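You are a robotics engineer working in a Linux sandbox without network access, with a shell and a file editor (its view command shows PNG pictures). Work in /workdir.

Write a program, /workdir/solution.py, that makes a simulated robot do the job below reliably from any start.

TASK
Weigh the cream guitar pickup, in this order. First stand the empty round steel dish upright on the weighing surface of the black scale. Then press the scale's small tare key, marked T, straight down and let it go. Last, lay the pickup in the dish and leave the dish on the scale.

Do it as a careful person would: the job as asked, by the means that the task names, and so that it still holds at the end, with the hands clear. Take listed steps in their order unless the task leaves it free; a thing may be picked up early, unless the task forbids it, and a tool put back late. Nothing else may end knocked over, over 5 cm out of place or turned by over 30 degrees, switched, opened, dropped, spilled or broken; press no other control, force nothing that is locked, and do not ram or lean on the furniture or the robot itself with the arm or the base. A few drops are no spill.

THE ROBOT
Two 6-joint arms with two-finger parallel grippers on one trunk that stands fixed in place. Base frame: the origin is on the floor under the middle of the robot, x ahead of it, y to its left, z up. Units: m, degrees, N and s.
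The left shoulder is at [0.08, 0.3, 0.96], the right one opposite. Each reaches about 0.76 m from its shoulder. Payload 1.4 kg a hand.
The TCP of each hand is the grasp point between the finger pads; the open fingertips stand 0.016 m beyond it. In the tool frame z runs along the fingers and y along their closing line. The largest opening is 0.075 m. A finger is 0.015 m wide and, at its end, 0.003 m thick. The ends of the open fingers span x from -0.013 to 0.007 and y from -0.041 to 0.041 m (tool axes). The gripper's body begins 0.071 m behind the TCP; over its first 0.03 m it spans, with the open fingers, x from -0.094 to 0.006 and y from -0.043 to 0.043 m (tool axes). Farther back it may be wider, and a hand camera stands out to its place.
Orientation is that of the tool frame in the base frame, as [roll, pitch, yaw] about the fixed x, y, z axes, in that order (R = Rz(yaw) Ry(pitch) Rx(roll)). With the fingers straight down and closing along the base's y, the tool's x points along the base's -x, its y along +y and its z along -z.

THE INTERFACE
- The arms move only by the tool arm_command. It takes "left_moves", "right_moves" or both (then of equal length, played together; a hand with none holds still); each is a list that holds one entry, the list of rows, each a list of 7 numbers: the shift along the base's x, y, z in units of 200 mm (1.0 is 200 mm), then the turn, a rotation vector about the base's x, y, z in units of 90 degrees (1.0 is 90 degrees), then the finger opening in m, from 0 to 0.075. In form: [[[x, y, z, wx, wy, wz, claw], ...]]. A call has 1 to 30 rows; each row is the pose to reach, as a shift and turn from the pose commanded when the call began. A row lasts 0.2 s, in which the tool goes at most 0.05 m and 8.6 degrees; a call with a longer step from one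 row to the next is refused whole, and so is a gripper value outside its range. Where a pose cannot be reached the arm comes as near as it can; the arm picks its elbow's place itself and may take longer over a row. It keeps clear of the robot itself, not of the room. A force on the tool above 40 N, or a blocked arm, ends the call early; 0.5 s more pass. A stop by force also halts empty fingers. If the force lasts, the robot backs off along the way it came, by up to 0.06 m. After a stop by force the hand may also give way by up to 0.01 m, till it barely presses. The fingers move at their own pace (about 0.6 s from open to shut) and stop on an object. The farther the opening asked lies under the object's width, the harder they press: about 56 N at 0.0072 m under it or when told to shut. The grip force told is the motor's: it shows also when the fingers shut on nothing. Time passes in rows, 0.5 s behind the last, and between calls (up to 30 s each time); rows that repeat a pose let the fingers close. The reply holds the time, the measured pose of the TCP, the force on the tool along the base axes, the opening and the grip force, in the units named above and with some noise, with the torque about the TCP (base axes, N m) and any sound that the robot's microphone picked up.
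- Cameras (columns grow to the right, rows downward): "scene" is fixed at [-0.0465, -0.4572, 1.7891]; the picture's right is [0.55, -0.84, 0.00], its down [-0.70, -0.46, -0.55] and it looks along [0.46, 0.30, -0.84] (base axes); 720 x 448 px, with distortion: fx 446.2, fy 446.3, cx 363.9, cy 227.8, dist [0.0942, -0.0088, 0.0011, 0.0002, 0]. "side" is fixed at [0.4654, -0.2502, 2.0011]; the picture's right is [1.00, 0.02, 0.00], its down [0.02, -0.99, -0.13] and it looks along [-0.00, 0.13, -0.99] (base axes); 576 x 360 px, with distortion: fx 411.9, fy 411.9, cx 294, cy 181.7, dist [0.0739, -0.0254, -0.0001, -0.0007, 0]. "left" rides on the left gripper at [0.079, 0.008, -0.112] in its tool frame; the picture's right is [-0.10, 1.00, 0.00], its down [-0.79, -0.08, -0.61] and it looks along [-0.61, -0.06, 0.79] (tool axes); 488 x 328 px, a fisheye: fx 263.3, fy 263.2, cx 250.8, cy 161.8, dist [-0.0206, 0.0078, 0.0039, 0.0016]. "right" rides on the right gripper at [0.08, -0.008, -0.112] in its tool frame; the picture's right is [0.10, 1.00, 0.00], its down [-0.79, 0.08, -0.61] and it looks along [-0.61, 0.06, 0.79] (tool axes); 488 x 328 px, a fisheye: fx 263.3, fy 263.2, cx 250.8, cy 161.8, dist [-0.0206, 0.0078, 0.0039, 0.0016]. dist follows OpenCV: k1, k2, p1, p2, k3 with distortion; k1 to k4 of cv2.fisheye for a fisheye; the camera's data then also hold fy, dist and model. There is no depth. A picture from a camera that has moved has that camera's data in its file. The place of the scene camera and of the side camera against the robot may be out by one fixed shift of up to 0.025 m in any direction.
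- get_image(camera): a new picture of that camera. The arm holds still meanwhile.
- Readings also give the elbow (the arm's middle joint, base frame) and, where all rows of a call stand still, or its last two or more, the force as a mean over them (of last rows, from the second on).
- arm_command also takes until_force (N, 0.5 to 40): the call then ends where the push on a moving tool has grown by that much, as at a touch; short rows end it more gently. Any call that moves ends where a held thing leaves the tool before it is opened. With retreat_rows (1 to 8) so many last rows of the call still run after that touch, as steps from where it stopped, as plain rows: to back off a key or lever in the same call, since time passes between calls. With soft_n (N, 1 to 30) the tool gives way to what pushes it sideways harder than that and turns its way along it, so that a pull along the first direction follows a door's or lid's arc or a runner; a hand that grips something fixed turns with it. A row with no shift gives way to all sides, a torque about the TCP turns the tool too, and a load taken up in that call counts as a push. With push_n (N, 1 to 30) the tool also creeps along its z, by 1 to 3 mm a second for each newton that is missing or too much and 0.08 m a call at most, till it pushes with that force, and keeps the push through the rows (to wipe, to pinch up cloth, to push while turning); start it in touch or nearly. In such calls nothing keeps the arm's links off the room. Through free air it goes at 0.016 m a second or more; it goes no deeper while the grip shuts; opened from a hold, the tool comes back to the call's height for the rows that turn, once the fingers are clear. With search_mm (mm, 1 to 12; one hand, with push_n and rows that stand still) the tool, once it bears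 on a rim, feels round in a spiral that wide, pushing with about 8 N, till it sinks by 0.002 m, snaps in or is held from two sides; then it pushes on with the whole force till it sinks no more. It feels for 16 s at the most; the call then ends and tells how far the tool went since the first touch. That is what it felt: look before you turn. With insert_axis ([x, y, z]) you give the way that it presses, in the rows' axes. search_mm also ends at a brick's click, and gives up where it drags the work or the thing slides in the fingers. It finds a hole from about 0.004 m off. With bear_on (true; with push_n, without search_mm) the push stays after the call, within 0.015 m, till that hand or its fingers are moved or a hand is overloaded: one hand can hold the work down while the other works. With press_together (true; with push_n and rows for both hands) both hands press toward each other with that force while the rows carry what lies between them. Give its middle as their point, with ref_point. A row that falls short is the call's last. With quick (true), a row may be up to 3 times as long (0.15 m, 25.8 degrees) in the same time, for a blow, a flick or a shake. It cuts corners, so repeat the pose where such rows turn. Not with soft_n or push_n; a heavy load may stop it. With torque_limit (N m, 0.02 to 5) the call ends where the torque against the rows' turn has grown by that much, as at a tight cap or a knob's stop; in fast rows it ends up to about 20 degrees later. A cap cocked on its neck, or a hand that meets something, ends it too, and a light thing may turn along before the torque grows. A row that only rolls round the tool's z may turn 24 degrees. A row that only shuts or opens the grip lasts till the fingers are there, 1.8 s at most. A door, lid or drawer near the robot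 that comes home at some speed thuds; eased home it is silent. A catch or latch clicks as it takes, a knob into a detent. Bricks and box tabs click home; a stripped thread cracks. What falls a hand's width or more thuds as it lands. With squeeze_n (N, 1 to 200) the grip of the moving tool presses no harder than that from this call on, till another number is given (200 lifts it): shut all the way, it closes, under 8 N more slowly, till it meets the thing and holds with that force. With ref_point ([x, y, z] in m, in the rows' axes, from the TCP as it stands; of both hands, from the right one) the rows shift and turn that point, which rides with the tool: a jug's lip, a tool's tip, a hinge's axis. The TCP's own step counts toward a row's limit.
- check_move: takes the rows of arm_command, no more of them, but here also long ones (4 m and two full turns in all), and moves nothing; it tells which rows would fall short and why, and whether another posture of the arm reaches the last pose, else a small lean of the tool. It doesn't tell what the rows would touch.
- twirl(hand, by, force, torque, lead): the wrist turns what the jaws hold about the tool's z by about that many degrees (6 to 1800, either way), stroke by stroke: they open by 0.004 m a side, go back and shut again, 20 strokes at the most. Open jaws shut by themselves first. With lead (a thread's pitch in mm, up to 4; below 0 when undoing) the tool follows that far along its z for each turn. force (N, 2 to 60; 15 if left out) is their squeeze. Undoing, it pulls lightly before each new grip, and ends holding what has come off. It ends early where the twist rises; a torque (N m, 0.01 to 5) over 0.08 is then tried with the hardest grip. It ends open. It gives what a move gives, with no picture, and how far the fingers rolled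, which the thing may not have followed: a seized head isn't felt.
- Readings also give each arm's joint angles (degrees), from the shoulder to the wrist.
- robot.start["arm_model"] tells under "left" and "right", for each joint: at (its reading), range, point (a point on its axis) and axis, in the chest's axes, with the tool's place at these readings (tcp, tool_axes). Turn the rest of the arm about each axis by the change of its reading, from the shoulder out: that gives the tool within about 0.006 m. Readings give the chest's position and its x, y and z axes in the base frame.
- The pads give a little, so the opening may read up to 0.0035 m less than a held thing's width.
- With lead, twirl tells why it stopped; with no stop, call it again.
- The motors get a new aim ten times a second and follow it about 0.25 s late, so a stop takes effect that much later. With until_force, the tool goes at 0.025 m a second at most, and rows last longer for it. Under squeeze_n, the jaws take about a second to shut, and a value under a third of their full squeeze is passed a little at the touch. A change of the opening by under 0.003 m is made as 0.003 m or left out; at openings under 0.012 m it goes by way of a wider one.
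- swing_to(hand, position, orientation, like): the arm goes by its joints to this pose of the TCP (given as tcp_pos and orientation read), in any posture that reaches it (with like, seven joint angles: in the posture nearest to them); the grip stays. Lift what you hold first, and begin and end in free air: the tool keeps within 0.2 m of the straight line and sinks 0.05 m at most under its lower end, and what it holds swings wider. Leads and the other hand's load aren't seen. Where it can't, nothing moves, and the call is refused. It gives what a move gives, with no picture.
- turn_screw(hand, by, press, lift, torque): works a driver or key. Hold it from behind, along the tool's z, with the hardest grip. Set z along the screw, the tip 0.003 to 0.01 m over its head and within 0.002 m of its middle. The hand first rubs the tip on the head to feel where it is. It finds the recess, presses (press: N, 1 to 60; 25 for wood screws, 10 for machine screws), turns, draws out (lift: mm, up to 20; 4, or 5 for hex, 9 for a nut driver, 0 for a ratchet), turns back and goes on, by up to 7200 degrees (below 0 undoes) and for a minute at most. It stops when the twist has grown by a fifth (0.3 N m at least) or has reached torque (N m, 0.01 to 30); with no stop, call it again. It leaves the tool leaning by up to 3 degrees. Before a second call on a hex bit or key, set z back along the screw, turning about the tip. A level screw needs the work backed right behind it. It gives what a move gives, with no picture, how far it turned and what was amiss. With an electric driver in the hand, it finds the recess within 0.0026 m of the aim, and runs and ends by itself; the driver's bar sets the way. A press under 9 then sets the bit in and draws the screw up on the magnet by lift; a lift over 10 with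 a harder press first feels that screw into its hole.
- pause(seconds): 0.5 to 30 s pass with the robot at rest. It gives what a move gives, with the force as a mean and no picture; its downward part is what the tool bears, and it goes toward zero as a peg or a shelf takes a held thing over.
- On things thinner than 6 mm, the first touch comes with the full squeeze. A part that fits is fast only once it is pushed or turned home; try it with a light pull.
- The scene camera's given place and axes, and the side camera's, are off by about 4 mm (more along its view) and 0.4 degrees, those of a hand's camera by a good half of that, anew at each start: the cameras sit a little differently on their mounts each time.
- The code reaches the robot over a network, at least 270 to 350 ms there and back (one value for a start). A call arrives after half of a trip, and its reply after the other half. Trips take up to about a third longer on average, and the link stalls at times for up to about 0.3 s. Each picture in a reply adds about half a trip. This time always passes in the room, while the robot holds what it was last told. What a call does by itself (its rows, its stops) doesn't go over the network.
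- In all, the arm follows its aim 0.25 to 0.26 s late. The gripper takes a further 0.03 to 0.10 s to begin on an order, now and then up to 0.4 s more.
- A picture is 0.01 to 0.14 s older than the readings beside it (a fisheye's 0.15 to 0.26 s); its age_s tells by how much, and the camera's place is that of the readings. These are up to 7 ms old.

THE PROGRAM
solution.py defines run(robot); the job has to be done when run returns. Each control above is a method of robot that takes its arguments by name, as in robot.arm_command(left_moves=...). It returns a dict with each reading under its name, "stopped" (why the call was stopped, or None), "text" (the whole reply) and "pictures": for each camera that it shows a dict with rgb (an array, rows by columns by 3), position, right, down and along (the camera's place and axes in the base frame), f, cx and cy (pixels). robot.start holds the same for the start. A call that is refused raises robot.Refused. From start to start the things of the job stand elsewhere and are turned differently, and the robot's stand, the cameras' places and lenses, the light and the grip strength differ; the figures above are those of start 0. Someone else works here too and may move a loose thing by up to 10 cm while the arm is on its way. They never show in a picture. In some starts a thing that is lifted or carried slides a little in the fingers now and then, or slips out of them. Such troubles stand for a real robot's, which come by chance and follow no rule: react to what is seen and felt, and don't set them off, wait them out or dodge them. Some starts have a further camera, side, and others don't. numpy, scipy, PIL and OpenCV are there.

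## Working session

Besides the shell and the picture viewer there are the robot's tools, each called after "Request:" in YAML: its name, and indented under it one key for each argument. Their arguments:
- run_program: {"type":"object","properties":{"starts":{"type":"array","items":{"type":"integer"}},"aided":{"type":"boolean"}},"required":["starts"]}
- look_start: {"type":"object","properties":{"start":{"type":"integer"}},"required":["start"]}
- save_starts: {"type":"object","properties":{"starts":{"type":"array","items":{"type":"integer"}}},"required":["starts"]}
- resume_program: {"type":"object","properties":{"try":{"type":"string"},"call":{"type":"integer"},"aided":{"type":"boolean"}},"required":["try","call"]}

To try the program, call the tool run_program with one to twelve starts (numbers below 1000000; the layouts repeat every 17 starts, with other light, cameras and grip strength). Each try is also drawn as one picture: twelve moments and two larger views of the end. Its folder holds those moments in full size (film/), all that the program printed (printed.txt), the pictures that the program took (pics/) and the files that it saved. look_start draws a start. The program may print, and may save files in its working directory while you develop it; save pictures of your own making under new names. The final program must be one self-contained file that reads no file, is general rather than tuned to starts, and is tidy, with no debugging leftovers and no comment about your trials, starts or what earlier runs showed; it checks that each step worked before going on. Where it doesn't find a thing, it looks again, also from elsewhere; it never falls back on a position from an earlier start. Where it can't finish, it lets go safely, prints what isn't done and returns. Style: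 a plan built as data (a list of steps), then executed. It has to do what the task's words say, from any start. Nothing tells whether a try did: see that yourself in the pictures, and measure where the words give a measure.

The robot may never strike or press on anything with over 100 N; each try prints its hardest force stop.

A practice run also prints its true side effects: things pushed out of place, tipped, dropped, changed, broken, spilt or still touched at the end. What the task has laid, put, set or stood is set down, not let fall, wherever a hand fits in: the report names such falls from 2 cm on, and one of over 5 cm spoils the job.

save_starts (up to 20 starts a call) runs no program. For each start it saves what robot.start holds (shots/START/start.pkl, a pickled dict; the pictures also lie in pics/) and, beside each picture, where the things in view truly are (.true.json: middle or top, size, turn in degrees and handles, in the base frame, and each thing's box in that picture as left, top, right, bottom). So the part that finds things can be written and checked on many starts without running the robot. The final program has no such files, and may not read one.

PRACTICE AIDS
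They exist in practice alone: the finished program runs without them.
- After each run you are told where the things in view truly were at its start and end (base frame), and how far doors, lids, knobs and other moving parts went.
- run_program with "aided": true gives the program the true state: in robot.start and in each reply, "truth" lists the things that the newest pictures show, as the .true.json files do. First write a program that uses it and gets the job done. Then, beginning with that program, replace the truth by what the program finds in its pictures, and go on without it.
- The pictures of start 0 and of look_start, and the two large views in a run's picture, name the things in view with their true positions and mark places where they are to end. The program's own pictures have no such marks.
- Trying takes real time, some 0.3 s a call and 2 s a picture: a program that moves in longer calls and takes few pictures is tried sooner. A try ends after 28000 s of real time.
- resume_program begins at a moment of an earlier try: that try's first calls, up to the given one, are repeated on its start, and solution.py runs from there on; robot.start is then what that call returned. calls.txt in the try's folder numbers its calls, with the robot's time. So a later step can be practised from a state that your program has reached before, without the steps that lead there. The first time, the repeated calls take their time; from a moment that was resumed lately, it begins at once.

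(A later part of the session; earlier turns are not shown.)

```bash
cd /workdir/dev; cat p1_head.py p2_vision.py
```

```text
"""Weigh the guitar pickup: dish onto the scale, press the tare key, pickup into the dish.

The fixed cameras give a first idea of where things are; the hand camera measures them.
The scale serves as a calibration target for the arm, whose readings are some degrees off.
Tool poses are chosen from candidates by reach and clearance. PLAN, at the end, lists the steps.
Units are metres, degrees and newtons; a thing's pose is that of the middle of its foot.
"""
import copy
from collections import namedtuple

import cv2
import numpy as np
from scipy.spatial.transform import Rotation

HAND = "right"
FIXED_CAMERAS = ("scene", "side")
BENCH_HEIGHT = 0.90  # nominal; the calibration measures it
BENCH_MIDDLE, BENCH_HALF = np.array([0.58, -0.22, BENCH_HEIGHT]), np.array([0.18, 0.42])  # the part within reach
WAITING_PLACE = np.array([0.40, -0.35, 1.03])  # of the hand, in front of the bench
NEAR_DEPTH = 0.62  # up to here the bench's front is free

# The scale, with x from its display toward its back.
SCALE_HALF = np.array([0.110, 0.085])
SCALE_HEIGHT = 0.018
SCALE_CORNER = 0.020
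DISPLAY_MIDDLE = np.array([-0.0861, 0.0, SCALE_HEIGHT])
DISPLAY_HALF = np.array([0.01235, 0.0308])
KEY_TOP = np.array([-0.086, -0.055, SCALE_HEIGHT + 0.003])
PAN_MIDDLE = np.array([0.018, 0.0, SCALE_HEIGHT])

# The dish, a flared bowl on a narrower foot, as circles of (radius, height).
DISH_RIM, DISH_FLOOR, DISH_FOOT = np.array([[0.0735, 0.042], [0.063, 0.012], [0.045, 0.0]])
DISH_WALL = np.array([0.0705, 0.042])  # the wall's top, under the rim's lip
DISH_FLARE = np.degrees(np.arctan2(*(DISH_WALL - DISH_FLOOR)))
DISH_INSIDE = 0.014  # the height at which a thing lies in it

PICKUP_HALF = np.array([0.034, 0.018])
PICKUP_HEIGHT = 0.018
PICKUP_TABS = 0.0415  # from the middle to the end of a mounting tab
POLE_PITCH = 0.0102

# The hand, in tool axes. A finger's y counts outward from its pad.
WIDE_OPEN = 0.075
FINGER_BACK = np.array([[0.007, 0.0023, 0.0134], [0.007, 0.0069, -0.0124], [0.007, 0.0253, -0.057]])
FINGER_FRONT = np.array([[-0.0077, 0.0, 0.0134], [-0.0481, 0.0, -0.045]])
FINGER_SECTIONS = [((-0.006, 0.007), (0, 0.003), (0.016,)), ((-0.026, 0.007), (0, 0.007), (-0.0124,)),
                   ((-0.056, 0.007), (0, 0.025), (-0.057,))]
FINGERTIP = np.array([0.005, 0.0, 0.016])
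BODY = (-0.094, -0.044, 0.006), (-0.055, 0, 0.055), (-0.057, -0.10)
CAMERA = (0.066, 0.096), (-0.023, 0.007), (-0.10, -0.13)
CAMERA_STALK = (0.02, 0.04), (-0.015, 0.01), (-0.10, -0.13)
WRIST = (-0.15, -0.08, -0.01), (-0.035, 0.035), (-0.14, -0.21)  # does not roll with the tool

# How the things are handled.
# A grip: the opening on the way in, the gaps that mean a hold, how much wider it lets go, and the load.
Grip = namedtuple("Grip", "name opening least_gap most_gap release weight")
BY_WALL = Grip("dish", 0.04, 0.001, 0.008, 0.025, 2.5)
BY_SIDES = Grip("pickup", 0.058, 0.031, 0.040, 0.011, 1.2)
BY_ENDS = Grip("pickup", WIDE_OPEN, 0.060, 0.072, 0.011, 1.2)
BY_FACES = Grip("pickup", 0.05, 0.013, 0.024, 0.011, 1.2)
HOVER = 0.05  # the hand looks again from this far above its goal
JUST_ABOVE = 0.022  # and pauses this far above it
CARRY = 0.04  # the height of a carried thing over the bench
KEY_FORCE = 5.0  # added after the click, to take the key all the way down

ORIGIN = np.zeros(3)
X_AXIS, Y_AXIS, UP = np.eye(3)
FINGERS_DOWN = np.diag([-1.0, 1.0, -1.0])


class Trouble(Exception):
    """A step did not work out."""


# ---------------------------------------------------------------- geometry

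def unit(v):
    v = np.asarray(v, float)
    return v / np.maximum(np.linalg.norm(v, axis=-1, keepdims=True), 1e-12)


def turn(axis, degrees):
    """Rotation matrices about one axis, for one angle or an array of angles."""
    x, y, z = unit(axis)
    k = np.array([[0, -z, y], [z, 0, -x], [-y, x, 0]])
    a = np.radians(degrees)[..., None, None]
    return np.eye(3) + np.sin(a) * k + (1 - np.cos(a)) * (k @ k)


def from_rotvec(degrees):
    return Rotation.from_rotvec(degrees, degrees=True).as_matrix()


def to_rotvec(R):
    return Rotation.from_matrix(R).as_rotvec(degrees=True)


def apply(R, v):
    return (R @ np.asarray(v, float)[..., None])[..., 0]


def transposed(R):
    return np.swapaxes(R, -1, -2)


def angle_about(axis, a, b):
    """The signed angle that turns a to b about the axis."""
    return np.degrees(np.arctan2(np.cross(a, b) @ axis, (a * b).sum(-1) - (a @ axis) * (b @ axis)))


def wrapped(degrees, period=360.0):
    return (degrees + period / 2) % period - period / 2


def flat_distance(a, b):
    return np.linalg.norm((a - b)[..., :2], axis=-1)


def grid(*axes):
    """Every combination of the given values, as one flat array for each axis."""
    return [values.ravel() for values in np.meshgrid(*(np.array(a, float) for a in axes), indexing="ij")]


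def lattice(spans):
    return np.stack(grid(*spans), -1)


class Pose(namedtuple("Pose", "p R")):
    """A position and an orientation, or arrays of them."""

    def __matmul__(self, other):
        return Pose(self.at(other.p), self.R @ other.R)

    def at(self, point):
        return self.p + apply(self.R, point)

    def carry(self, points):
        """A whole set of points as each pose places it."""
        return self.p[..., None, :] + points @ transposed(self.R)

    def local(self, points):
        return (points - self.p) @ self.R

    def inverse(self):
        return Pose(-apply(transposed(self.R), self.p), transposed(self.R))

    def shifted(self, by):
        p = self.p + by
        return Pose(p, np.broadcast_to(self.R, p.shape + (3,)))

    def take(self, index):
        return Pose(self.p[index], self.R[index])

    @property
    def yaw(self):
        return np.degrees(np.arctan2(self.R[..., 1, 0], self.R[..., 0, 0]))

    @property
    def tilt(self):
        return np.degrees(np.arccos(np.clip(self.R[..., 2, 2], -1, 1)))


def standing(x, y, z, yaw):
    x, y, z, yaw = np.broadcast_arrays(x, y, z, yaw)
    return Pose(np.stack([x, y, z], -1).astype(float), turn(UP, yaw))


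def offset(six):
    """The pose made of a shift and a rotation vector."""
    return Pose(six[..., :3], from_rotvec(six[..., 3:]))


class Chain:
    """Forward and inverse kinematics of the arm, for single poses or arrays of them."""

    LEAST_BEND = 14  # a straighter elbow is hard to control

    def __init__(self, start):
        model = start["arm_model"][HAND]
        chest, axes = np.array(start["chest position"]), np.array(start["chest axes"])
        used = [i for i, axis in enumerate(model["axis"]) if np.linalg.norm(axis) > 0.5]
        self.at = np.array(model["at"])[used]
        self.low, self.high = np.array(model["range"])[used].T
        self.points = chest + np.array(model["point"])[used] @ axes
        self.axes = unit(np.array(model["axis"])[used] @ axes)
        self.tool = Pose(chest + np.array(model["tcp"]) @ axes,
                         from_rotvec(to_rotvec((np.array(model["tool_axes"]) @ axes).T)))
        self.wrist = self.points[5] + self.axes[5] * ((self.points[4] - self.points[5]) @ self.axes[5])
        self.upper, self.lower = np.diff(self.points[1:4], axis=0)
        self.straight = self.at[2] - angle_about(self.axes[1], self.upper, self.lower)  # the elbow's reading
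        self.low[2] = self.straight + self.LEAST_BEND / 2

    def bearing(self, point):
        """The direction in which a point lies from the arm's foot."""
        return angle_about(UP, X_AXIS, point - self.points[0])

    def links(self, q):
        """The motion of each link from the model's posture to the joint angles q."""
        moved = [Pose(np.zeros(3), np.eye(3))]
        for i, (point, axis) in enumerate(zip(self.points, self.axes)):
            step = turn(axis, q[..., i] - self.at[i])
            moved.append(moved[-1] @ Pose(point - apply(step, point), step))
        return moved[1:]

    def forward(self, q):
        return self.links(q)[-1] @ self.tool

    def inverse(self, pose, offsets=0.0):
        """Joint angles for tool poses, and the degrees left to the nearest limit (below 0: out of reach)."""
        pt, ax = self.points, self.axes
        total = pose.R @ self.tool.R.T
        wrist = pose.p + apply(total, self.wrist - self.tool.p) - pt[0]
        swing = angle_about(ax[0], self.wrist - pt[0], wrist)
        back = turn(ax[0], -swing)
        total, wrist = back @ total, apply(back, wrist) + pt[0]
        along = apply(total, ax[5])
        rest = angle_about(ax[4], ax[1], ax[5])
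        yaw = np.sign(rest) * np.degrees(np.arccos(np.clip(along @ ax[1], -1, 1))) - rest
        pitch = angle_about(ax[1], apply(turn(ax[4], yaw), ax[5]), along)
        pitched = turn(ax[1], pitch)
        roll = angle_about(ax[5], ax[4], apply(transposed(pitched @ turn(ax[4], yaw)) @ total, ax[4]))
        span = wrist - apply(pitched, self.wrist - pt[3]) - pt[1]
        u, v = np.linalg.norm(self.upper), np.linalg.norm(self.lower)
        bend = np.degrees(np.arccos(np.clip(((span * span).sum(-1) - u * u - v * v) / (2 * u * v), -1, 1)))
        elbow = self.straight + bend - self.at[2]
        shoulder = angle_about(ax[1], self.upper + apply(turn(ax[1], elbow), self.lower), span)
        q = wrapped(self.at + np.stack([swing, shoulder, elbow, pitch - shoulder - elbow, yaw, roll], -1) - offsets)
        spare = np.minimum(q - self.low, self.high - q).min(-1)
        return q, np.minimum(spare, (q[..., 2] - self.straight - self.LEAST_BEND) / 3)


# ---------------------------------------------------------------- pictures

class Lens:
    """A camera's projection: a pinhole with distortion, or a fisheye."""

    def __init__(self, picture):
        self.focal = np.array([picture["f"], picture.get("fy", picture["f"])])
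        self.middle = np.array([picture["cx"], picture["cy"]])
        self.dist = np.array(picture.get("dist", np.zeros(5)), float)
        self.fisheye = picture.get("model") == "fisheye"

    def pixels(self, points):
        """Where points given in the camera's axes appear."""
        x, y, z = np.moveaxis(points, -1, 0)
        k = self.dist
        if self.fisheye:
            r = np.hypot(x, y) + 1e-12
            a = np.arctan2(r, z)
            gain = a * np.polyval([k[3], k[2], k[1], k[0], 1], a * a) / r
            u, v = x * gain, y * gain
        else:
            x, y = x / np.maximum(z, 1e-3), y / np.maximum(z, 1e-3)
            r2 = np.minimum(x * x + y * y, 2)
            gain = np.polyval([k[4], k[1], k[0], 1], r2)
            u = x * gain + 2 * k[2] * x * y + k[3] * (r2 + 2 * x * x)
            v = y * gain + 2 * k[3] * x * y + k[2] * (r2 + 2 * y * y)
        return np.stack([u, v], -1) * self.focal + self.middle


def given_pose(picture):
    axes = np.array([picture["right"], picture["down"], picture["along"]]).T
    return Pose(np.array(picture["position"]), from_rotvec(to_rotvec(axes)))


def sample(image, uv):
    """The image's values at an array of pixel positions; 0 outside it."""
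    flat = np.clip(uv, -9, 9999).astype(np.float32).reshape(-1, uv.shape[-2], 2)
    return cv2.remap(image, flat, None, cv2.INTER_LINEAR).reshape(uv.shape[:-1] + image.shape[2:])


def blurred(image, sigma):
    return cv2.GaussianBlur(image, (0, 0), sigma)


class View:
    """A picture, the pose it was taken from, and the images that the searches work on."""

    def __init__(self, picture, pose=None):
        self.lens = Lens(picture)
        self.pose = given_pose(picture) if pose is None else pose
        rgb = picture["rgb"].astype(np.float32)
        self.grey = blurred(rgb.mean(2), 0.6)
        self.cream = blurred(np.log(np.maximum(rgb[..., 0] + rgb[..., 1] - rgb[..., 2], 0) + 60), 0.6)
        smooth = blurred(np.log(rgb + 25), 0.8)
        self.tint = np.dstack([smooth @ np.float32([1, 1, -2]), smooth.mean(2) / 3])  # yellowness and lightness
        gy, gx = np.gradient(smooth, axis=(0, 1))
        tensor = blurred(np.dstack([(gx * gx - gy * gy).mean(2), 2 * (gx * gy).mean(2),
                                    (gx * gx + gy * gy).mean(2)]), 0.8)
        strength = np.sqrt(tensor[..., 2:]) + 1e-6
        self.edges = tensor[..., :2] / (strength * (strength + 0.025))  # doubled direction, length 0 to 1
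        self.free = cv2.erode((blurred(rgb.max(2), 1.0) > 4).astype(np.float32), np.ones((7, 7)),
                              borderType=cv2.BORDER_CONSTANT, borderValue=0)

    def project(self, points):
        return self.lens.pixels(self.pose.local(points))

    def hide(self, points):
        """Leave out what lies behind the convex body with these corners."""
        hull = cv2.convexHull(self.project(points).astype(np.int32))
        cv2.fillConvexPoly(self.free, hull, 0)
        cv2.polylines(self.free, [hull], True, 0, 9)

    def sees(self, uv):
        return sample(self.free, uv) > 0.99


def maximise(score, x, spread, rounds=9, tries=160):
    """Climb a score that takes many parameter rows at once; returns the best row and its score."""
    rng = np.random.default_rng(0)
    best, shape = np.array(x, float), np.diag(np.array(spread, float))
    for _ in range(rounds):
        rows = np.vstack([best, best + rng.standard_normal((tries, len(best))) @ shape.T])
        values = score(rows)
        order = np.argsort(-values)
        best, top = rows[order[0]], values[order[0]]
        good = rows[order[:tries // 10]] - best
        shape = np.linalg.cholesky(0.7 * good.T @ good / len(good) + 0.1 * shape @ shape.T)
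    return best, top


def refine(finder, view, expected, play, pivot=ORIGIN):
    """(score, pose) of the best match near a pose, which may be off by the play: a shift and a turn about the pivot."""
    def poses(rows):
        change = offset(rows * play)
        return expected @ change.shifted(pivot - apply(change.R, pivot))

    row, score = maximise(lambda rows: finder.score(view, poses(rows)) - 0.002 * (rows * rows).sum(-1),
                          np.zeros(6), np.ones(6), rounds=14, tries=200)
    return score, poses(row)


def best_first(hits):
    return sorted(hits, key=lambda hit: -hit[0])


def peaks(values, radius, count):
    """Indices of the highest local maxima of a 2D array."""
    values = values.astype(np.float32)
    local = (values >= cv2.dilate(values, np.ones((2 * radius + 1,) * 2))) & (values > 0)
    return sorted(map(tuple, np.argwhere(local)), key=lambda i: -values[i])[:count]


def area(middle, half, step, z):
    """A level, square grid of points."""
    steps = np.arange(-half, half + step / 2, step)
    x, y = np.meshgrid(middle[0] + steps, middle[1] + steps)
    return np.stack([x, y, np.full_like(x, z)], -1)


def box_distance(points, half, corner=0.0):
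    """Signed distance from a box about the origin, in as many dimensions as half has."""
    d = np.abs(points[..., :len(half)]) - half + corner
    return np.linalg.norm(np.maximum(d, 0), axis=-1) + np.minimum(d.max(-1), 0) - corner


def trials(reach, steps, yaws):
    """Rows of x, y and yaw to try at a light spot, which may lie off the middle of the patch by the reach."""
    x, y, yaws = grid(*(np.arange(-most, most + 1e-6, step) for most, step in zip(reach, steps)), yaws)
    return np.column_stack([apply(turn(UP, yaws), np.stack([x, y, 0 * x], -1))[:, :2], yaws])


def correlation(weights, actual, expected):
    """Weighted correlation over (channels, points), lowered where the picture is pale or much weight is missing."""
    share = weights.sum(-1)
    w = (weights / (share[..., None] + 1e-9))[..., None, :]
    a, b = (v - (w * v).sum(-1, keepdims=True) for v in (actual, expected))
    aa, ab, bb = ((w * product).sum((-2, -1)) for product in (a * a, a * b, b * b))
    return ab / np.sqrt((aa + 0.04 ** 2) * (bb + 0.03 ** 2)) * np.minimum(1, share / 0.7)


def find_at_spots(finder, view, image, middle, half, z):
    """(score, pose) of the likely places within a square: the finder's anchor is tried at the image's light spots."""
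    points = area(middle, half, 0.003, z + finder.anchor[2])
    uv = view.project(points)
    seen, shade = view.sees(uv).astype(np.float32), sample(image, uv)
    inner, outer = (blurred(shade * seen, s) / (blurred(seen, s) + 1e-6) for s in (3.5, 10))

    def poses(rows):
        placed = standing(rows[..., 0], rows[..., 1], z, rows[..., 2])
        return placed.shifted(-apply(placed.R, finder.anchor * [1, 1, 0]))

    found = []
    for i in peaks((inner - outer - 0.03) * seen, 7, 4 + int(30 * half)):
        rows = np.append(points[i][:2], 0) + finder.trials
        values = finder.score(view, poses(rows))
        if values.max() > 0.35:
            best, value = maximise(lambda r: finder.score(view, poses(r)), rows[values.argmax()], [0.004, 0.004, 6],
                                   rounds=7, tries=80)
            found.append((value, poses(best)))
    return found


class Pattern:
    """The light and dark of a thing's flat top, round one light patch (the anchor)."""

    def __init__(self, points, shades, weights, anchor=None, trials=None):
        used = weights > 0
        self.points, self.shades, self.weights = points[used], shades[used], weights[used] / weights.sum()
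        self.anchor, self.trials = anchor, trials

    def score(self, view, poses):
        uv = view.project(poses.carry(self.points))
        return correlation(self.weights * view.sees(uv), sample(view.cream, uv)[..., None, :], self.shades)

    def find(self, view, middle, half, z):
        """(score, pose) of the likely places within a square, for a thing standing at height z."""
        return find_at_spots(self, view, view.cream, middle, half, z)


def scale_pattern(laden):
    """A pale display on a black slab; when laden, without the part that the dish may hide."""
    points = area([0, 0], 0.126, 0.006, SCALE_HEIGHT).reshape(-1, 3)
    body = box_distance(points, SCALE_HALF, SCALE_CORNER)
    display = box_distance(points - DISPLAY_MIDDLE, DISPLAY_HALF)
    shades = np.where(display < 0, 1.0, np.where(body < 0, 0.0, 0.5))
    weights = np.where(display < 0.012, 8.0, 1.0) * (body < 0.016)
    if laden:
        weights *= points[:, 0] < DISPLAY_MIDDLE[0] + 0.028
    return Pattern(points, shades, weights, DISPLAY_MIDDLE, trials((0.007, 0.014), (0.007, 0.007), range(-72, 73, 8)))


def bobbin_pattern():
    """The pickup's two cream bobbins side by side, each with six dark poles."""
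    half = PICKUP_HALF[1] / 2
    x, y = grid((np.arange(-12, 12) + 0.5) * POLE_PITCH / 3, (np.arange(-8, 8) + 0.5) * half / 2.5)
    points = np.stack([x, y, np.full_like(x, PICKUP_HEIGHT)], -1)
    bobbin = box_distance(np.stack([x, np.abs(y) - half], -1), np.array([PICKUP_HALF[0], half]), half)
    pole = (np.abs(x) < 3 * POLE_PITCH) & (np.hypot(x % POLE_PITCH - POLE_PITCH / 2, np.abs(y) - half) < 0.002)
    shades = np.where(pole, 0.4, np.clip(0.5 - bobbin / 0.002, 0, 1))
    shades[(np.abs(y) < half / 2) & (np.abs(x) < PICKUP_HALF[0] - half)] = 1.0
    return Pattern(points, shades, 1.0 * (bobbin < 0.007), UP * PICKUP_HEIGHT,
                   trials((0.021, 0.007), (0.007, 0.007), range(0, 180, 12)))


def pole_pattern():
    """Only the pickup's twelve poles, against the cream between them."""
    step, y = grid(range(-5, 6), np.array([-1, -0.4, 0.4, 1]) * PICKUP_HALF[1] / 2)
    in_row = np.abs(y) > PICKUP_HALF[1] / 3
    points = np.stack([step * POLE_PITCH / 2, y, np.full_like(y, PICKUP_HEIGHT)], -1)
    return Pattern(points, 1.0 - in_row * (step % 2), 1.0 + in_row)


class PickupFace:
    """The pickup is found by its bobbins; from near by, its poles tell it from other light patches."""

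    BOBBINS, POLES = bobbin_pattern(), pole_pattern()

    def score(self, view, poses):
        return (self.BOBBINS.score(view, poses) + self.POLES.score(view, poses)) / 2

    def find(self, view, middle, half, z):
        hits = self.BOBBINS.find(view, middle, half, z)
        if view.lens.fisheye:
            hits = [refine(self, view, pose, [0.003, 0.003, 0, 0, 0, 2]) for score, pose in hits if score > 0.5]
        return hits


class PickupBlock:
    """The pickup rolled about its length, as a fall may leave it: a block in layers of brass, black and cream."""

    HALF = np.append(PICKUP_HALF, PICKUP_HEIGHT / 2)
    LAYERS = np.array([-0.008, -0.006, 0.005, 0.007])  # from its middle
    TINTS = (0.55, 0.05, 0.05, 0.35), (-0.07, -0.25, -0.25, 0.04)  # of the layers, against the bench

    def __init__(self, roll):
        self.anchor = UP * np.abs(turn(X_AXIS, roll) @ self.HALF)
        self.block = Pose(self.anchor, turn(X_AXIS, roll))
        self.points = self.anchor + lattice([np.linspace(-0.064, 0.064, 27), np.linspace(-0.04, 0.04, 37), (0,)])
        self.trials = trials((0.02, 0.014), (0.01, 0.0035), range(0, 360, 10))

    def score(self, view, poses):
        """How well the picture agrees with the layers that rays from the camera meet, for each pose."""
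        eye = (poses @ self.block).inverse().at(view.pose.p)[..., None, :]
        rays = self.block.local(self.points) - eye
        low, high = (-self.HALF - eye) / rays, (self.HALF - eye) / rays
        enter, leave = np.minimum(low, high).max(-1), np.maximum(low, high).min(-1)
        covered, near = np.clip(0.5 + 50 * (leave - enter), 0, 1), np.clip(1.5 + 8 * (leave - enter), 1e-6, 1)
        layer = eye[..., 2] + enter * rays[..., 2]
        expected = np.stack([covered * np.interp(layer, self.LAYERS, tints) for tints in self.TINTS], -2)
        uv = view.project(poses.carry(self.points))
        weights = view.sees(uv) * near / near.sum(-1, keepdims=True)
        return correlation(weights, transposed(sample(view.tint, uv)), expected)

    def find(self, view, middle, half, z):
        return find_at_spots(self, view, view.tint[..., 0].copy(), middle, half, z)


def ring(radius, z, count):
    a = np.linspace(0, 2 * np.pi, count, endpoint=False)
    return np.stack([radius * np.cos(a), radius * np.sin(a), np.full(count, z)], -1)


class DishOutline:
    """The dish is known by two circles: its rim, and the edge of its floor."""

    @staticmethod
    def score(view, poses, count=48):
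        """How well edges in the picture run along the two circles, for each pose."""
        eye = poses.inverse().at(view.pose.p)[..., None, :]
        total = weight = 0
        for circle in (DISH_RIM, DISH_FLOOR):
            points = ring(*circle, count)
            uv = view.project(poses.carry(points))
            tx, ty = np.moveaxis(unit(np.roll(uv, -1, -2) - np.roll(uv, 1, -2)), -1, 0)
            edge = sample(view.edges, uv)
            seen = view.sees(uv)
            if circle is DISH_FLOOR:
                share = (DISH_RIM[1] - circle[1]) / np.maximum(eye[..., 2:] - circle[1], 1e-3)
                seen &= np.linalg.norm((points + (eye - points) * share)[..., :2], axis=-1) < DISH_WALL[0]
            total = total + (seen * (edge[..., 0] * (ty * ty - tx * tx) - edge[..., 1] * 2 * tx * ty)).sum(-1)
            weight = weight + seen.sum(-1)
        return total / np.maximum(weight, 1.1 * count)

    def find(self, view, middle, half, z, R=np.eye(3)):
        """(score, pose) of the likely places within a square, for a dish with its foot at height z."""
        def score(places, count=48):
            eye = (view.pose.p - places) @ R
            steep = flat_distance(eye, ORIGIN) < 3.7 * (eye[..., 2] - DISH_RIM[1])  # edge-on, any line would match
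            return steep * self.score(view, Pose(places, R), count)

        points = area(middle, half, 0.003 if view.lens.fisheye else 0.005, z)
        found = []
        for i in peaks(np.array([score(row, 24) for row in points]), 5, 4):
            best, value = maximise(lambda rows: score(np.insert(rows, 2, z, axis=1)), points[i][:2], [0.004, 0.004],
                                   rounds=5, tries=60)
            found.append((value, Pose(np.append(best, z), R)))
        return found

    def find_fallen(self, view, middle, half, z):
        """Like find, for a dish that has slipped and now leans or lies on what it fell onto."""
        postures = [(turn(UP, yaw) @ turn(X_AXIS, tilt), DISH_FOOT[0] * np.radians(tilt))
                    for yaw, tilt in zip(*grid(range(0, 360, 30), (11, 19)))] + [(np.eye(3), PICKUP_HEIGHT)]
        hits = best_first(hit for R, lift in postures for hit in self.find(view, middle, half, z + lift, R))
        refined = [refine(self, view, pose, [0.003, 0.003, 0.002, 2, 2, 0]) for _, pose in hits[:4]]
        return [(0.85 * score, pose) for score, pose in refined]  # with more freedom, more things match


SCALE, LADEN_SCALE, PICKUP, DISH = scale_pattern(False), scale_pattern(True), PickupFace(), DishOutline()
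```

```bash
cd /workdir/dev; cat p3_calibration.py p4_arm.py
```

```text
# ---------------------------------------------------------------- calibration

Edges = namedtuple("Edges", "points tangents bright")  # bright: the direction toward the lighter side


def edges_along(lines, fractions):
    """Edge points on straight lines, each line given as (start, end, direction of the lighter side)."""
    rows = [(a + t * (b - a), unit(b - a), bright) for a, b, bright in lines for t in fractions]
    return Edges(*np.array(rows, float).transpose(1, 0, 2))


def box_sides(middle, half, corner, outward):
    """The four straight sides of a level box with round corners."""
    lines = []
    for across, along in ((X_AXIS, Y_AXIS), (Y_AXIS, X_AXIS), (-X_AXIS, Y_AXIS), (-Y_AXIS, X_AXIS)):
        centre, reach = middle + across * np.append(half, 0), along * np.append(half - corner, 0)
        lines.append((centre - reach, centre + reach, outward * across))
    return lines


def finger_edges(opening):
    lines = []
    for side in (-1, 1):
        back, front = ((c + Y_AXIS * opening / 2) * [1, side, 1] for c in (FINGER_BACK, FINGER_FRONT))
        outward = side * Y_AXIS
        lines += [(back[0], back[1], outward), (back[1], back[2], outward), (front[0], front[1], -outward)]
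    return edges_along(lines, np.linspace(0.12, 0.75, 7))


DISPLAY_EDGES = edges_along(box_sides(DISPLAY_MIDDLE, DISPLAY_HALF, 0.003, -1), np.linspace(0, 1, 9))
OUTLINE_EDGES = edges_along(box_sides(UP * SCALE_HEIGHT, SCALE_HALF, SCALE_CORNER, 1), np.linspace(0, 1, 16))


def find_edges(view, placed, edges, reach):
    """Search some pixels across each edge; returns the pixels, the normals and which edges were found."""
    uv = view.lens.pixels(placed.at(edges.points))
    tangent = unit(view.lens.pixels(placed.at(edges.points + 1e-3 * edges.tangents)) - uv)
    normal = tangent[:, ::-1] * [-1, 1]
    lighter = view.lens.pixels(placed.at(edges.points + 1e-3 * edges.bright)) - uv
    normal *= np.sign((lighter * normal).sum(-1, keepdims=True))
    steps = np.arange(-reach, reach + 0.01, 0.25)
    across = uv[:, None] + steps[:, None] * normal[:, None]
    profile = np.mean([sample(view.grey, across + k * tangent[:, None]) for k in (-1.5, 0, 1.5)], axis=0)
    slope = cv2.GaussianBlur(np.gradient(profile, 0.25, axis=1), (0, 0), 2, sigmaY=0.01)
    best = slope.argmax(1)
    uv = uv + steps[best, None] * normal
    return uv, normal, (slope.max(1) > 4) & (best > 0) & (best < len(steps) - 1) & view.sees(uv)


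class Calibration:
    """A Kalman filter for what lies between the arm's readings and what its camera sees.

    Its state: the joints' offsets, the error of the camera's mount, the scale's x, y, z and yaw,
    and the slack that the offsets leave unexplained in the present posture.
    """

    JOINTS, MOUNT, SCALE, SLACK = slice(0, 6), slice(6, 12), slice(12, 16), slice(16, 22)
    SPREAD = np.array([1.5] * 6 + [0.003] * 3 + [0.3] * 3 + [0.05, 0.05, 0.004, 20] + [0.001] * 3 + [0.25] * 3)
    PIXEL_NOISE = 0.6

    def __init__(self, chain, mount):
        self.chain, self.given_mount = chain, mount
        self.state = np.zeros(len(self.SPREAD))
        self.covariance = np.diag(self.SPREAD ** 2)

    def mount(self, state):
        return self.given_mount @ offset(state[..., self.MOUNT])

    def tool(self, joints, state):
        return self.chain.forward(joints + state[..., self.JOINTS]) @ offset(state[..., self.SLACK])

    def camera(self, joints, state):
        return self.tool(joints, state) @ self.mount(state)

    def scale(self, state):
        return standing(*np.moveaxis(state[..., self.SCALE], -1, 0))

    def forget(self, part, value):
        """Begin anew with a part of the state."""
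        part = np.arange(len(self.state))[part]
        self.state[part] = value
        self.covariance[part, :] = self.covariance[:, part] = 0
        self.covariance[part, part] = self.SPREAD[part] ** 2

    def fit(self, view, placed, rounds, state):
        """Match edges to the picture; placed(state) gives their frame in the camera's axes.

        Returns the new state, its covariance, which edge points agree with it, and which ones are in sight.
        """
        prior, steps = np.linalg.inv(self.covariance), self.SPREAD * 1e-3
        for edges, reach in rounds:
            uv, normal, found = find_edges(view, placed(state), edges, reach)
            for _ in range(4):
                trials = placed(state + np.vstack([0 * steps, np.diag(steps)]))
                misses = ((view.lens.pixels(trials.carry(edges.points)) - uv) * normal).sum(-1)
                miss, slopes = misses[0], (misses[1:] - misses[0]) / steps[:, None]
                weighted = slopes * found / (1 + (miss / max(0.5, reach / 5)) ** 2) / self.PIXEL_NOISE ** 2
                information = prior + weighted @ slopes.T
                state = state - np.linalg.solve(information, weighted @ miss + prior @ (state - self.state))
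        return state, np.linalg.inv(information), found & (np.abs(miss) < 1), view.sees(uv)

    def learn_mount(self, view, opening):
        """The outline of the open fingers tells how the camera sits on the hand."""
        rounds = [(finger_edges(opening), reach) for reach in (8, 5, 3, 2)]
        state, covariance, agreeing, _ = self.fit(view, lambda s: self.mount(s).inverse(), rounds, self.state)
        if agreeing.mean() > 0.6:
            self.state, self.covariance = state, covariance

    def learn_scale(self, view, joints, guess):
        """Match the scale's display and outline, which lie about at the guess; tells whether that worked."""
        eye = guess.local(view.pose.p)
        averted = ((OUTLINE_EDGES.points - eye) * OUTLINE_EDGES.bright).sum(-1) > 0.01
        both = Edges(*(np.vstack([a, b[averted]]) for a, b in zip(DISPLAY_EDGES, OUTLINE_EDGES)))
        rounds = [(DISPLAY_EDGES, 6), (DISPLAY_EDGES, 4)] + [(both, reach) for reach in (14, 8, 4, 2)]
        start = self.state.copy()
        start[self.SCALE] = [*guess.p, guess.yaw]
        moved = copy.deepcopy(self)
        moved.forget(self.SCALE.start + np.array([0, 1, 3]), [*guess.p[:2], guess.yaw])
        for belief in (self, moved):
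            state, covariance, agreeing, in_sight = belief.fit(
                view, lambda s: self.camera(joints, s).inverse() @ self.scale(s), rounds, start)
            display, change = slice(len(DISPLAY_EDGES.points)), state - belief.state
            matches = agreeing.sum() >= 30 and agreeing[display].sum() >= max(0.85 * in_sight[display].sum(), 15)
            if matches and change @ np.linalg.solve(belief.covariance, change) < 40:
                self.state, self.covariance = state, covariance
                return True
        return False


def display_shows_weight(view, scale):
    """Whether the text is as wide as several digits and not a lone 0; None if the view does not show it."""
    down, along = np.meshgrid(np.linspace(-0.75, 0.75, 14), np.linspace(-0.85, 0.85, 35))
    uv = view.project(scale.at(DISPLAY_MIDDLE + np.stack([down, along, 0 * down], -1) * np.append(DISPLAY_HALF, 0)))
    if not view.sees(uv).all():
        return None
    ink, outer = sample(view.grey, uv).std(1), np.abs(along[:, 0]) > 0.62
    return bool(ink[outer].mean() > 0.5 * ink[~outer].mean())


# ---------------------------------------------------------------- the arm

SHARES = np.linspace(0, 1, 25)[1:, None]  # of a way, at which it is worked out


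def finger_sections(opening, side):
    return [(lattice(section) + Y_AXIS * opening / 2) * [1, side, 1] for section in FINGER_SECTIONS]


def hand_parts(opening):
    """The corners of the convex parts of the hand that its camera sees."""
    fingers = [finger_sections(opening, side) for side in (-1, 1)]
    return [np.vstack(finger[i:i + 2]) for finger in fingers for i in (0, 1)] + [lattice(BODY)]


def hand_points(opening):
    """Points all over the hand, for judging clearance."""
    fingers = [finger_sections(opening, side) for side in (-1, 1)]
    edges = [np.linspace(finger[i], finger[i + 1], 7).reshape(-1, 3) for finger in fingers for i in (0, 1)]
    return np.vstack(edges + [lattice(part) for part in (BODY, CAMERA, CAMERA_STALK)])


def between(a, b):
    """Poses on the straight way from a to b."""
    return Pose(a.p + SHARES * (b.p - a.p), from_rotvec(SHARES * to_rotvec(b.R @ a.R.T)) @ a.R)


def apart(a, b):
    """The distance and the angle between poses."""
    cosine = (np.sum(a.R * b.R, axis=(-1, -2)) - 1) / 2
    return np.linalg.norm(a.p - b.p, axis=-1), np.degrees(np.arccos(np.clip(cosine, -1, 1)))


class Arm:
    """The working arm, in true poses: the calibration turns them into readings and back.

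    Its joints are soft and come to rest off their aim, so the aim leads by their friction, and by a trim for the load.
    """

    ROWS = 28
    FRICTION = np.array([0.14, 0.58, 0.3, 0.3, 0.3, 0.24])  # the degrees by which each joint trails
    SOFTNESS = np.array([0.75, 0.75, 0.75, 3.5, 4, 4])  # degrees for each newton metre
    MOST_TRIM = np.array([2, 4, 5, 6, 3, 2])

    def __init__(self, robot):
        self.robot, self.reading = robot, robot.start
        self.chain = Chain(robot.start)
        mount = self.read_pose.inverse() @ given_pose(robot.start["pictures"][HAND])
        self.calibration = Calibration(self.chain, mount)
        self.aim = self.wanted = self.joints
        self.trim, self.opening = np.zeros(6), WIDE_OPEN

    @property
    def read_pose(self):
        angles = self.reading[HAND + "_orientation"]
        return Pose(np.array(self.reading[HAND + "_tcp_pos"]),
                    Rotation.from_euler("xyz", angles, degrees=True).as_matrix())

    @property
    def joints(self):
        return self.chain.inverse(self.read_pose)[0]

    @property
    def pose(self):
        return self.calibration.tool(self.joints, self.calibration.state)

    @property
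    def goal(self):
        """The pose to which the tool was last sent."""
        return self.calibration.tool(self.wanted, self.calibration.state)

    @property
    def camera(self):
        return self.calibration.camera(self.joints, self.calibration.state)

    @property
    def gap(self):
        return self.reading[HAND + "_finger_gap"]

    def solve(self, poses):
        """The joint readings at which the tool has these poses, and the degrees left to a limit."""
        state = self.calibration.state
        return self.chain.inverse(poses @ offset(state[Calibration.SLACK]).inverse(), state[Calibration.JOINTS])

    def trim_for(self, pose, force):
        """The trim with which the tool at this pose exerts a force."""
        chain = self.chain
        torques = [apply(link.R, axis) @ np.cross(pose.p - link.at(point), force)
                   for link, point, axis in zip(chain.links(self.solve(pose)[0]), chain.points, chain.axes)]
        return self.SOFTNESS * torques

    def command(self, aims):
        """One call: a row for each set of joint angles, then two at rest."""
        now, poses = self.chain.forward(self.aim), self.chain.forward(np.vstack([aims, aims[[-1, -1]]]))
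        rows = np.column_stack([(poses.p - now.p) / 0.2, to_rotvec(poses.R @ now.R.T) / 90,
                                np.full(len(poses.p), self.opening)])
        try:
            self.reading = self.robot.arm_command(**{HAND + "_moves": [rows.tolist()]})
        except self.robot.Refused as refusal:
            raise Trouble(f"the move was refused: {refusal}") from None
        self.aim = aims[-1]
        if self.reading["stopped"] or "out of reach" in self.reading["text"]:
            self.aim, self.wanted, self.trim = self.joints, self.joints, np.zeros(6)
            raise Trouble(f"the move ended early: {self.reading['stopped'] or 'out of reach'}")

    def follow(self, poses, step=0.025, trim=None):
        """Go along poses by at most a step a row, while the trim changes to the one given."""
        wanted, before = self.solve(poses)[0], self.trim
        self.trim = np.clip(before if trim is None else trim, -self.MOST_TRIM, self.MOST_TRIM)
        lead = self.FRICTION * np.clip((wanted[-1] - self.joints) / 0.1, -1, 1)
        way = wanted + lead + np.linspace(before, self.trim, len(wanted) + 1)[1:]
        way = np.vstack([self.aim, np.clip(way, self.chain.low + 1.5, self.chain.high - 1.5)])
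        distances, angles = apart(self.chain.forward(way[:-1]), self.chain.forward(way[1:]))
        progress = np.append(0, np.cumsum(np.maximum(distances, angles / 200) / step + 1e-6))
        marks = np.linspace(0, progress[-1], int(progress[-1]) + 2)[1:]
        aims = np.column_stack([np.interp(marks, progress, angle) for angle in way.T])
        self.wanted = wanted[-1]
        for first in range(0, len(aims), self.ROWS):
            self.command(aims[first:first + self.ROWS])

    def move(self, goal, step=0.012, trim=None):
        """Go straight to a pose."""
        self.follow(between(self.goal, goal), step, trim)

    def settle(self, goal, tolerance=0.002, tries=4, most=np.inf):
        """Go straight to a pose and trim away a sag of at most so much; returns the distance that remains."""
        self.move(goal, 0.006)
        for _ in range(tries):
            distance, angle = apart(self.pose, goal)
            if max(distance, angle / 1000) < tolerance or distance > most:
                break
            self.move(goal, trim=self.trim + (self.solve(goal)[0] - self.joints) * min(1, 0.01 / distance))
        return apart(self.pose, goal)[0]

    def lower(self, depth):
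        """Aim lower; tells whether the tool followed."""
        height = self.pose.p[2]
        self.move(self.goal.shifted(-UP * depth), depth / 2)
        return height - self.pose.p[2] > depth / 3

    def relax(self):
        """Aim at where the tool is, so that it neither presses nor springs away."""
        self.move(self.pose, trim=np.zeros(6))

    def grip(self, opening):
        self.opening = opening
        self.command(np.tile(self.aim, (3, 1)))
```

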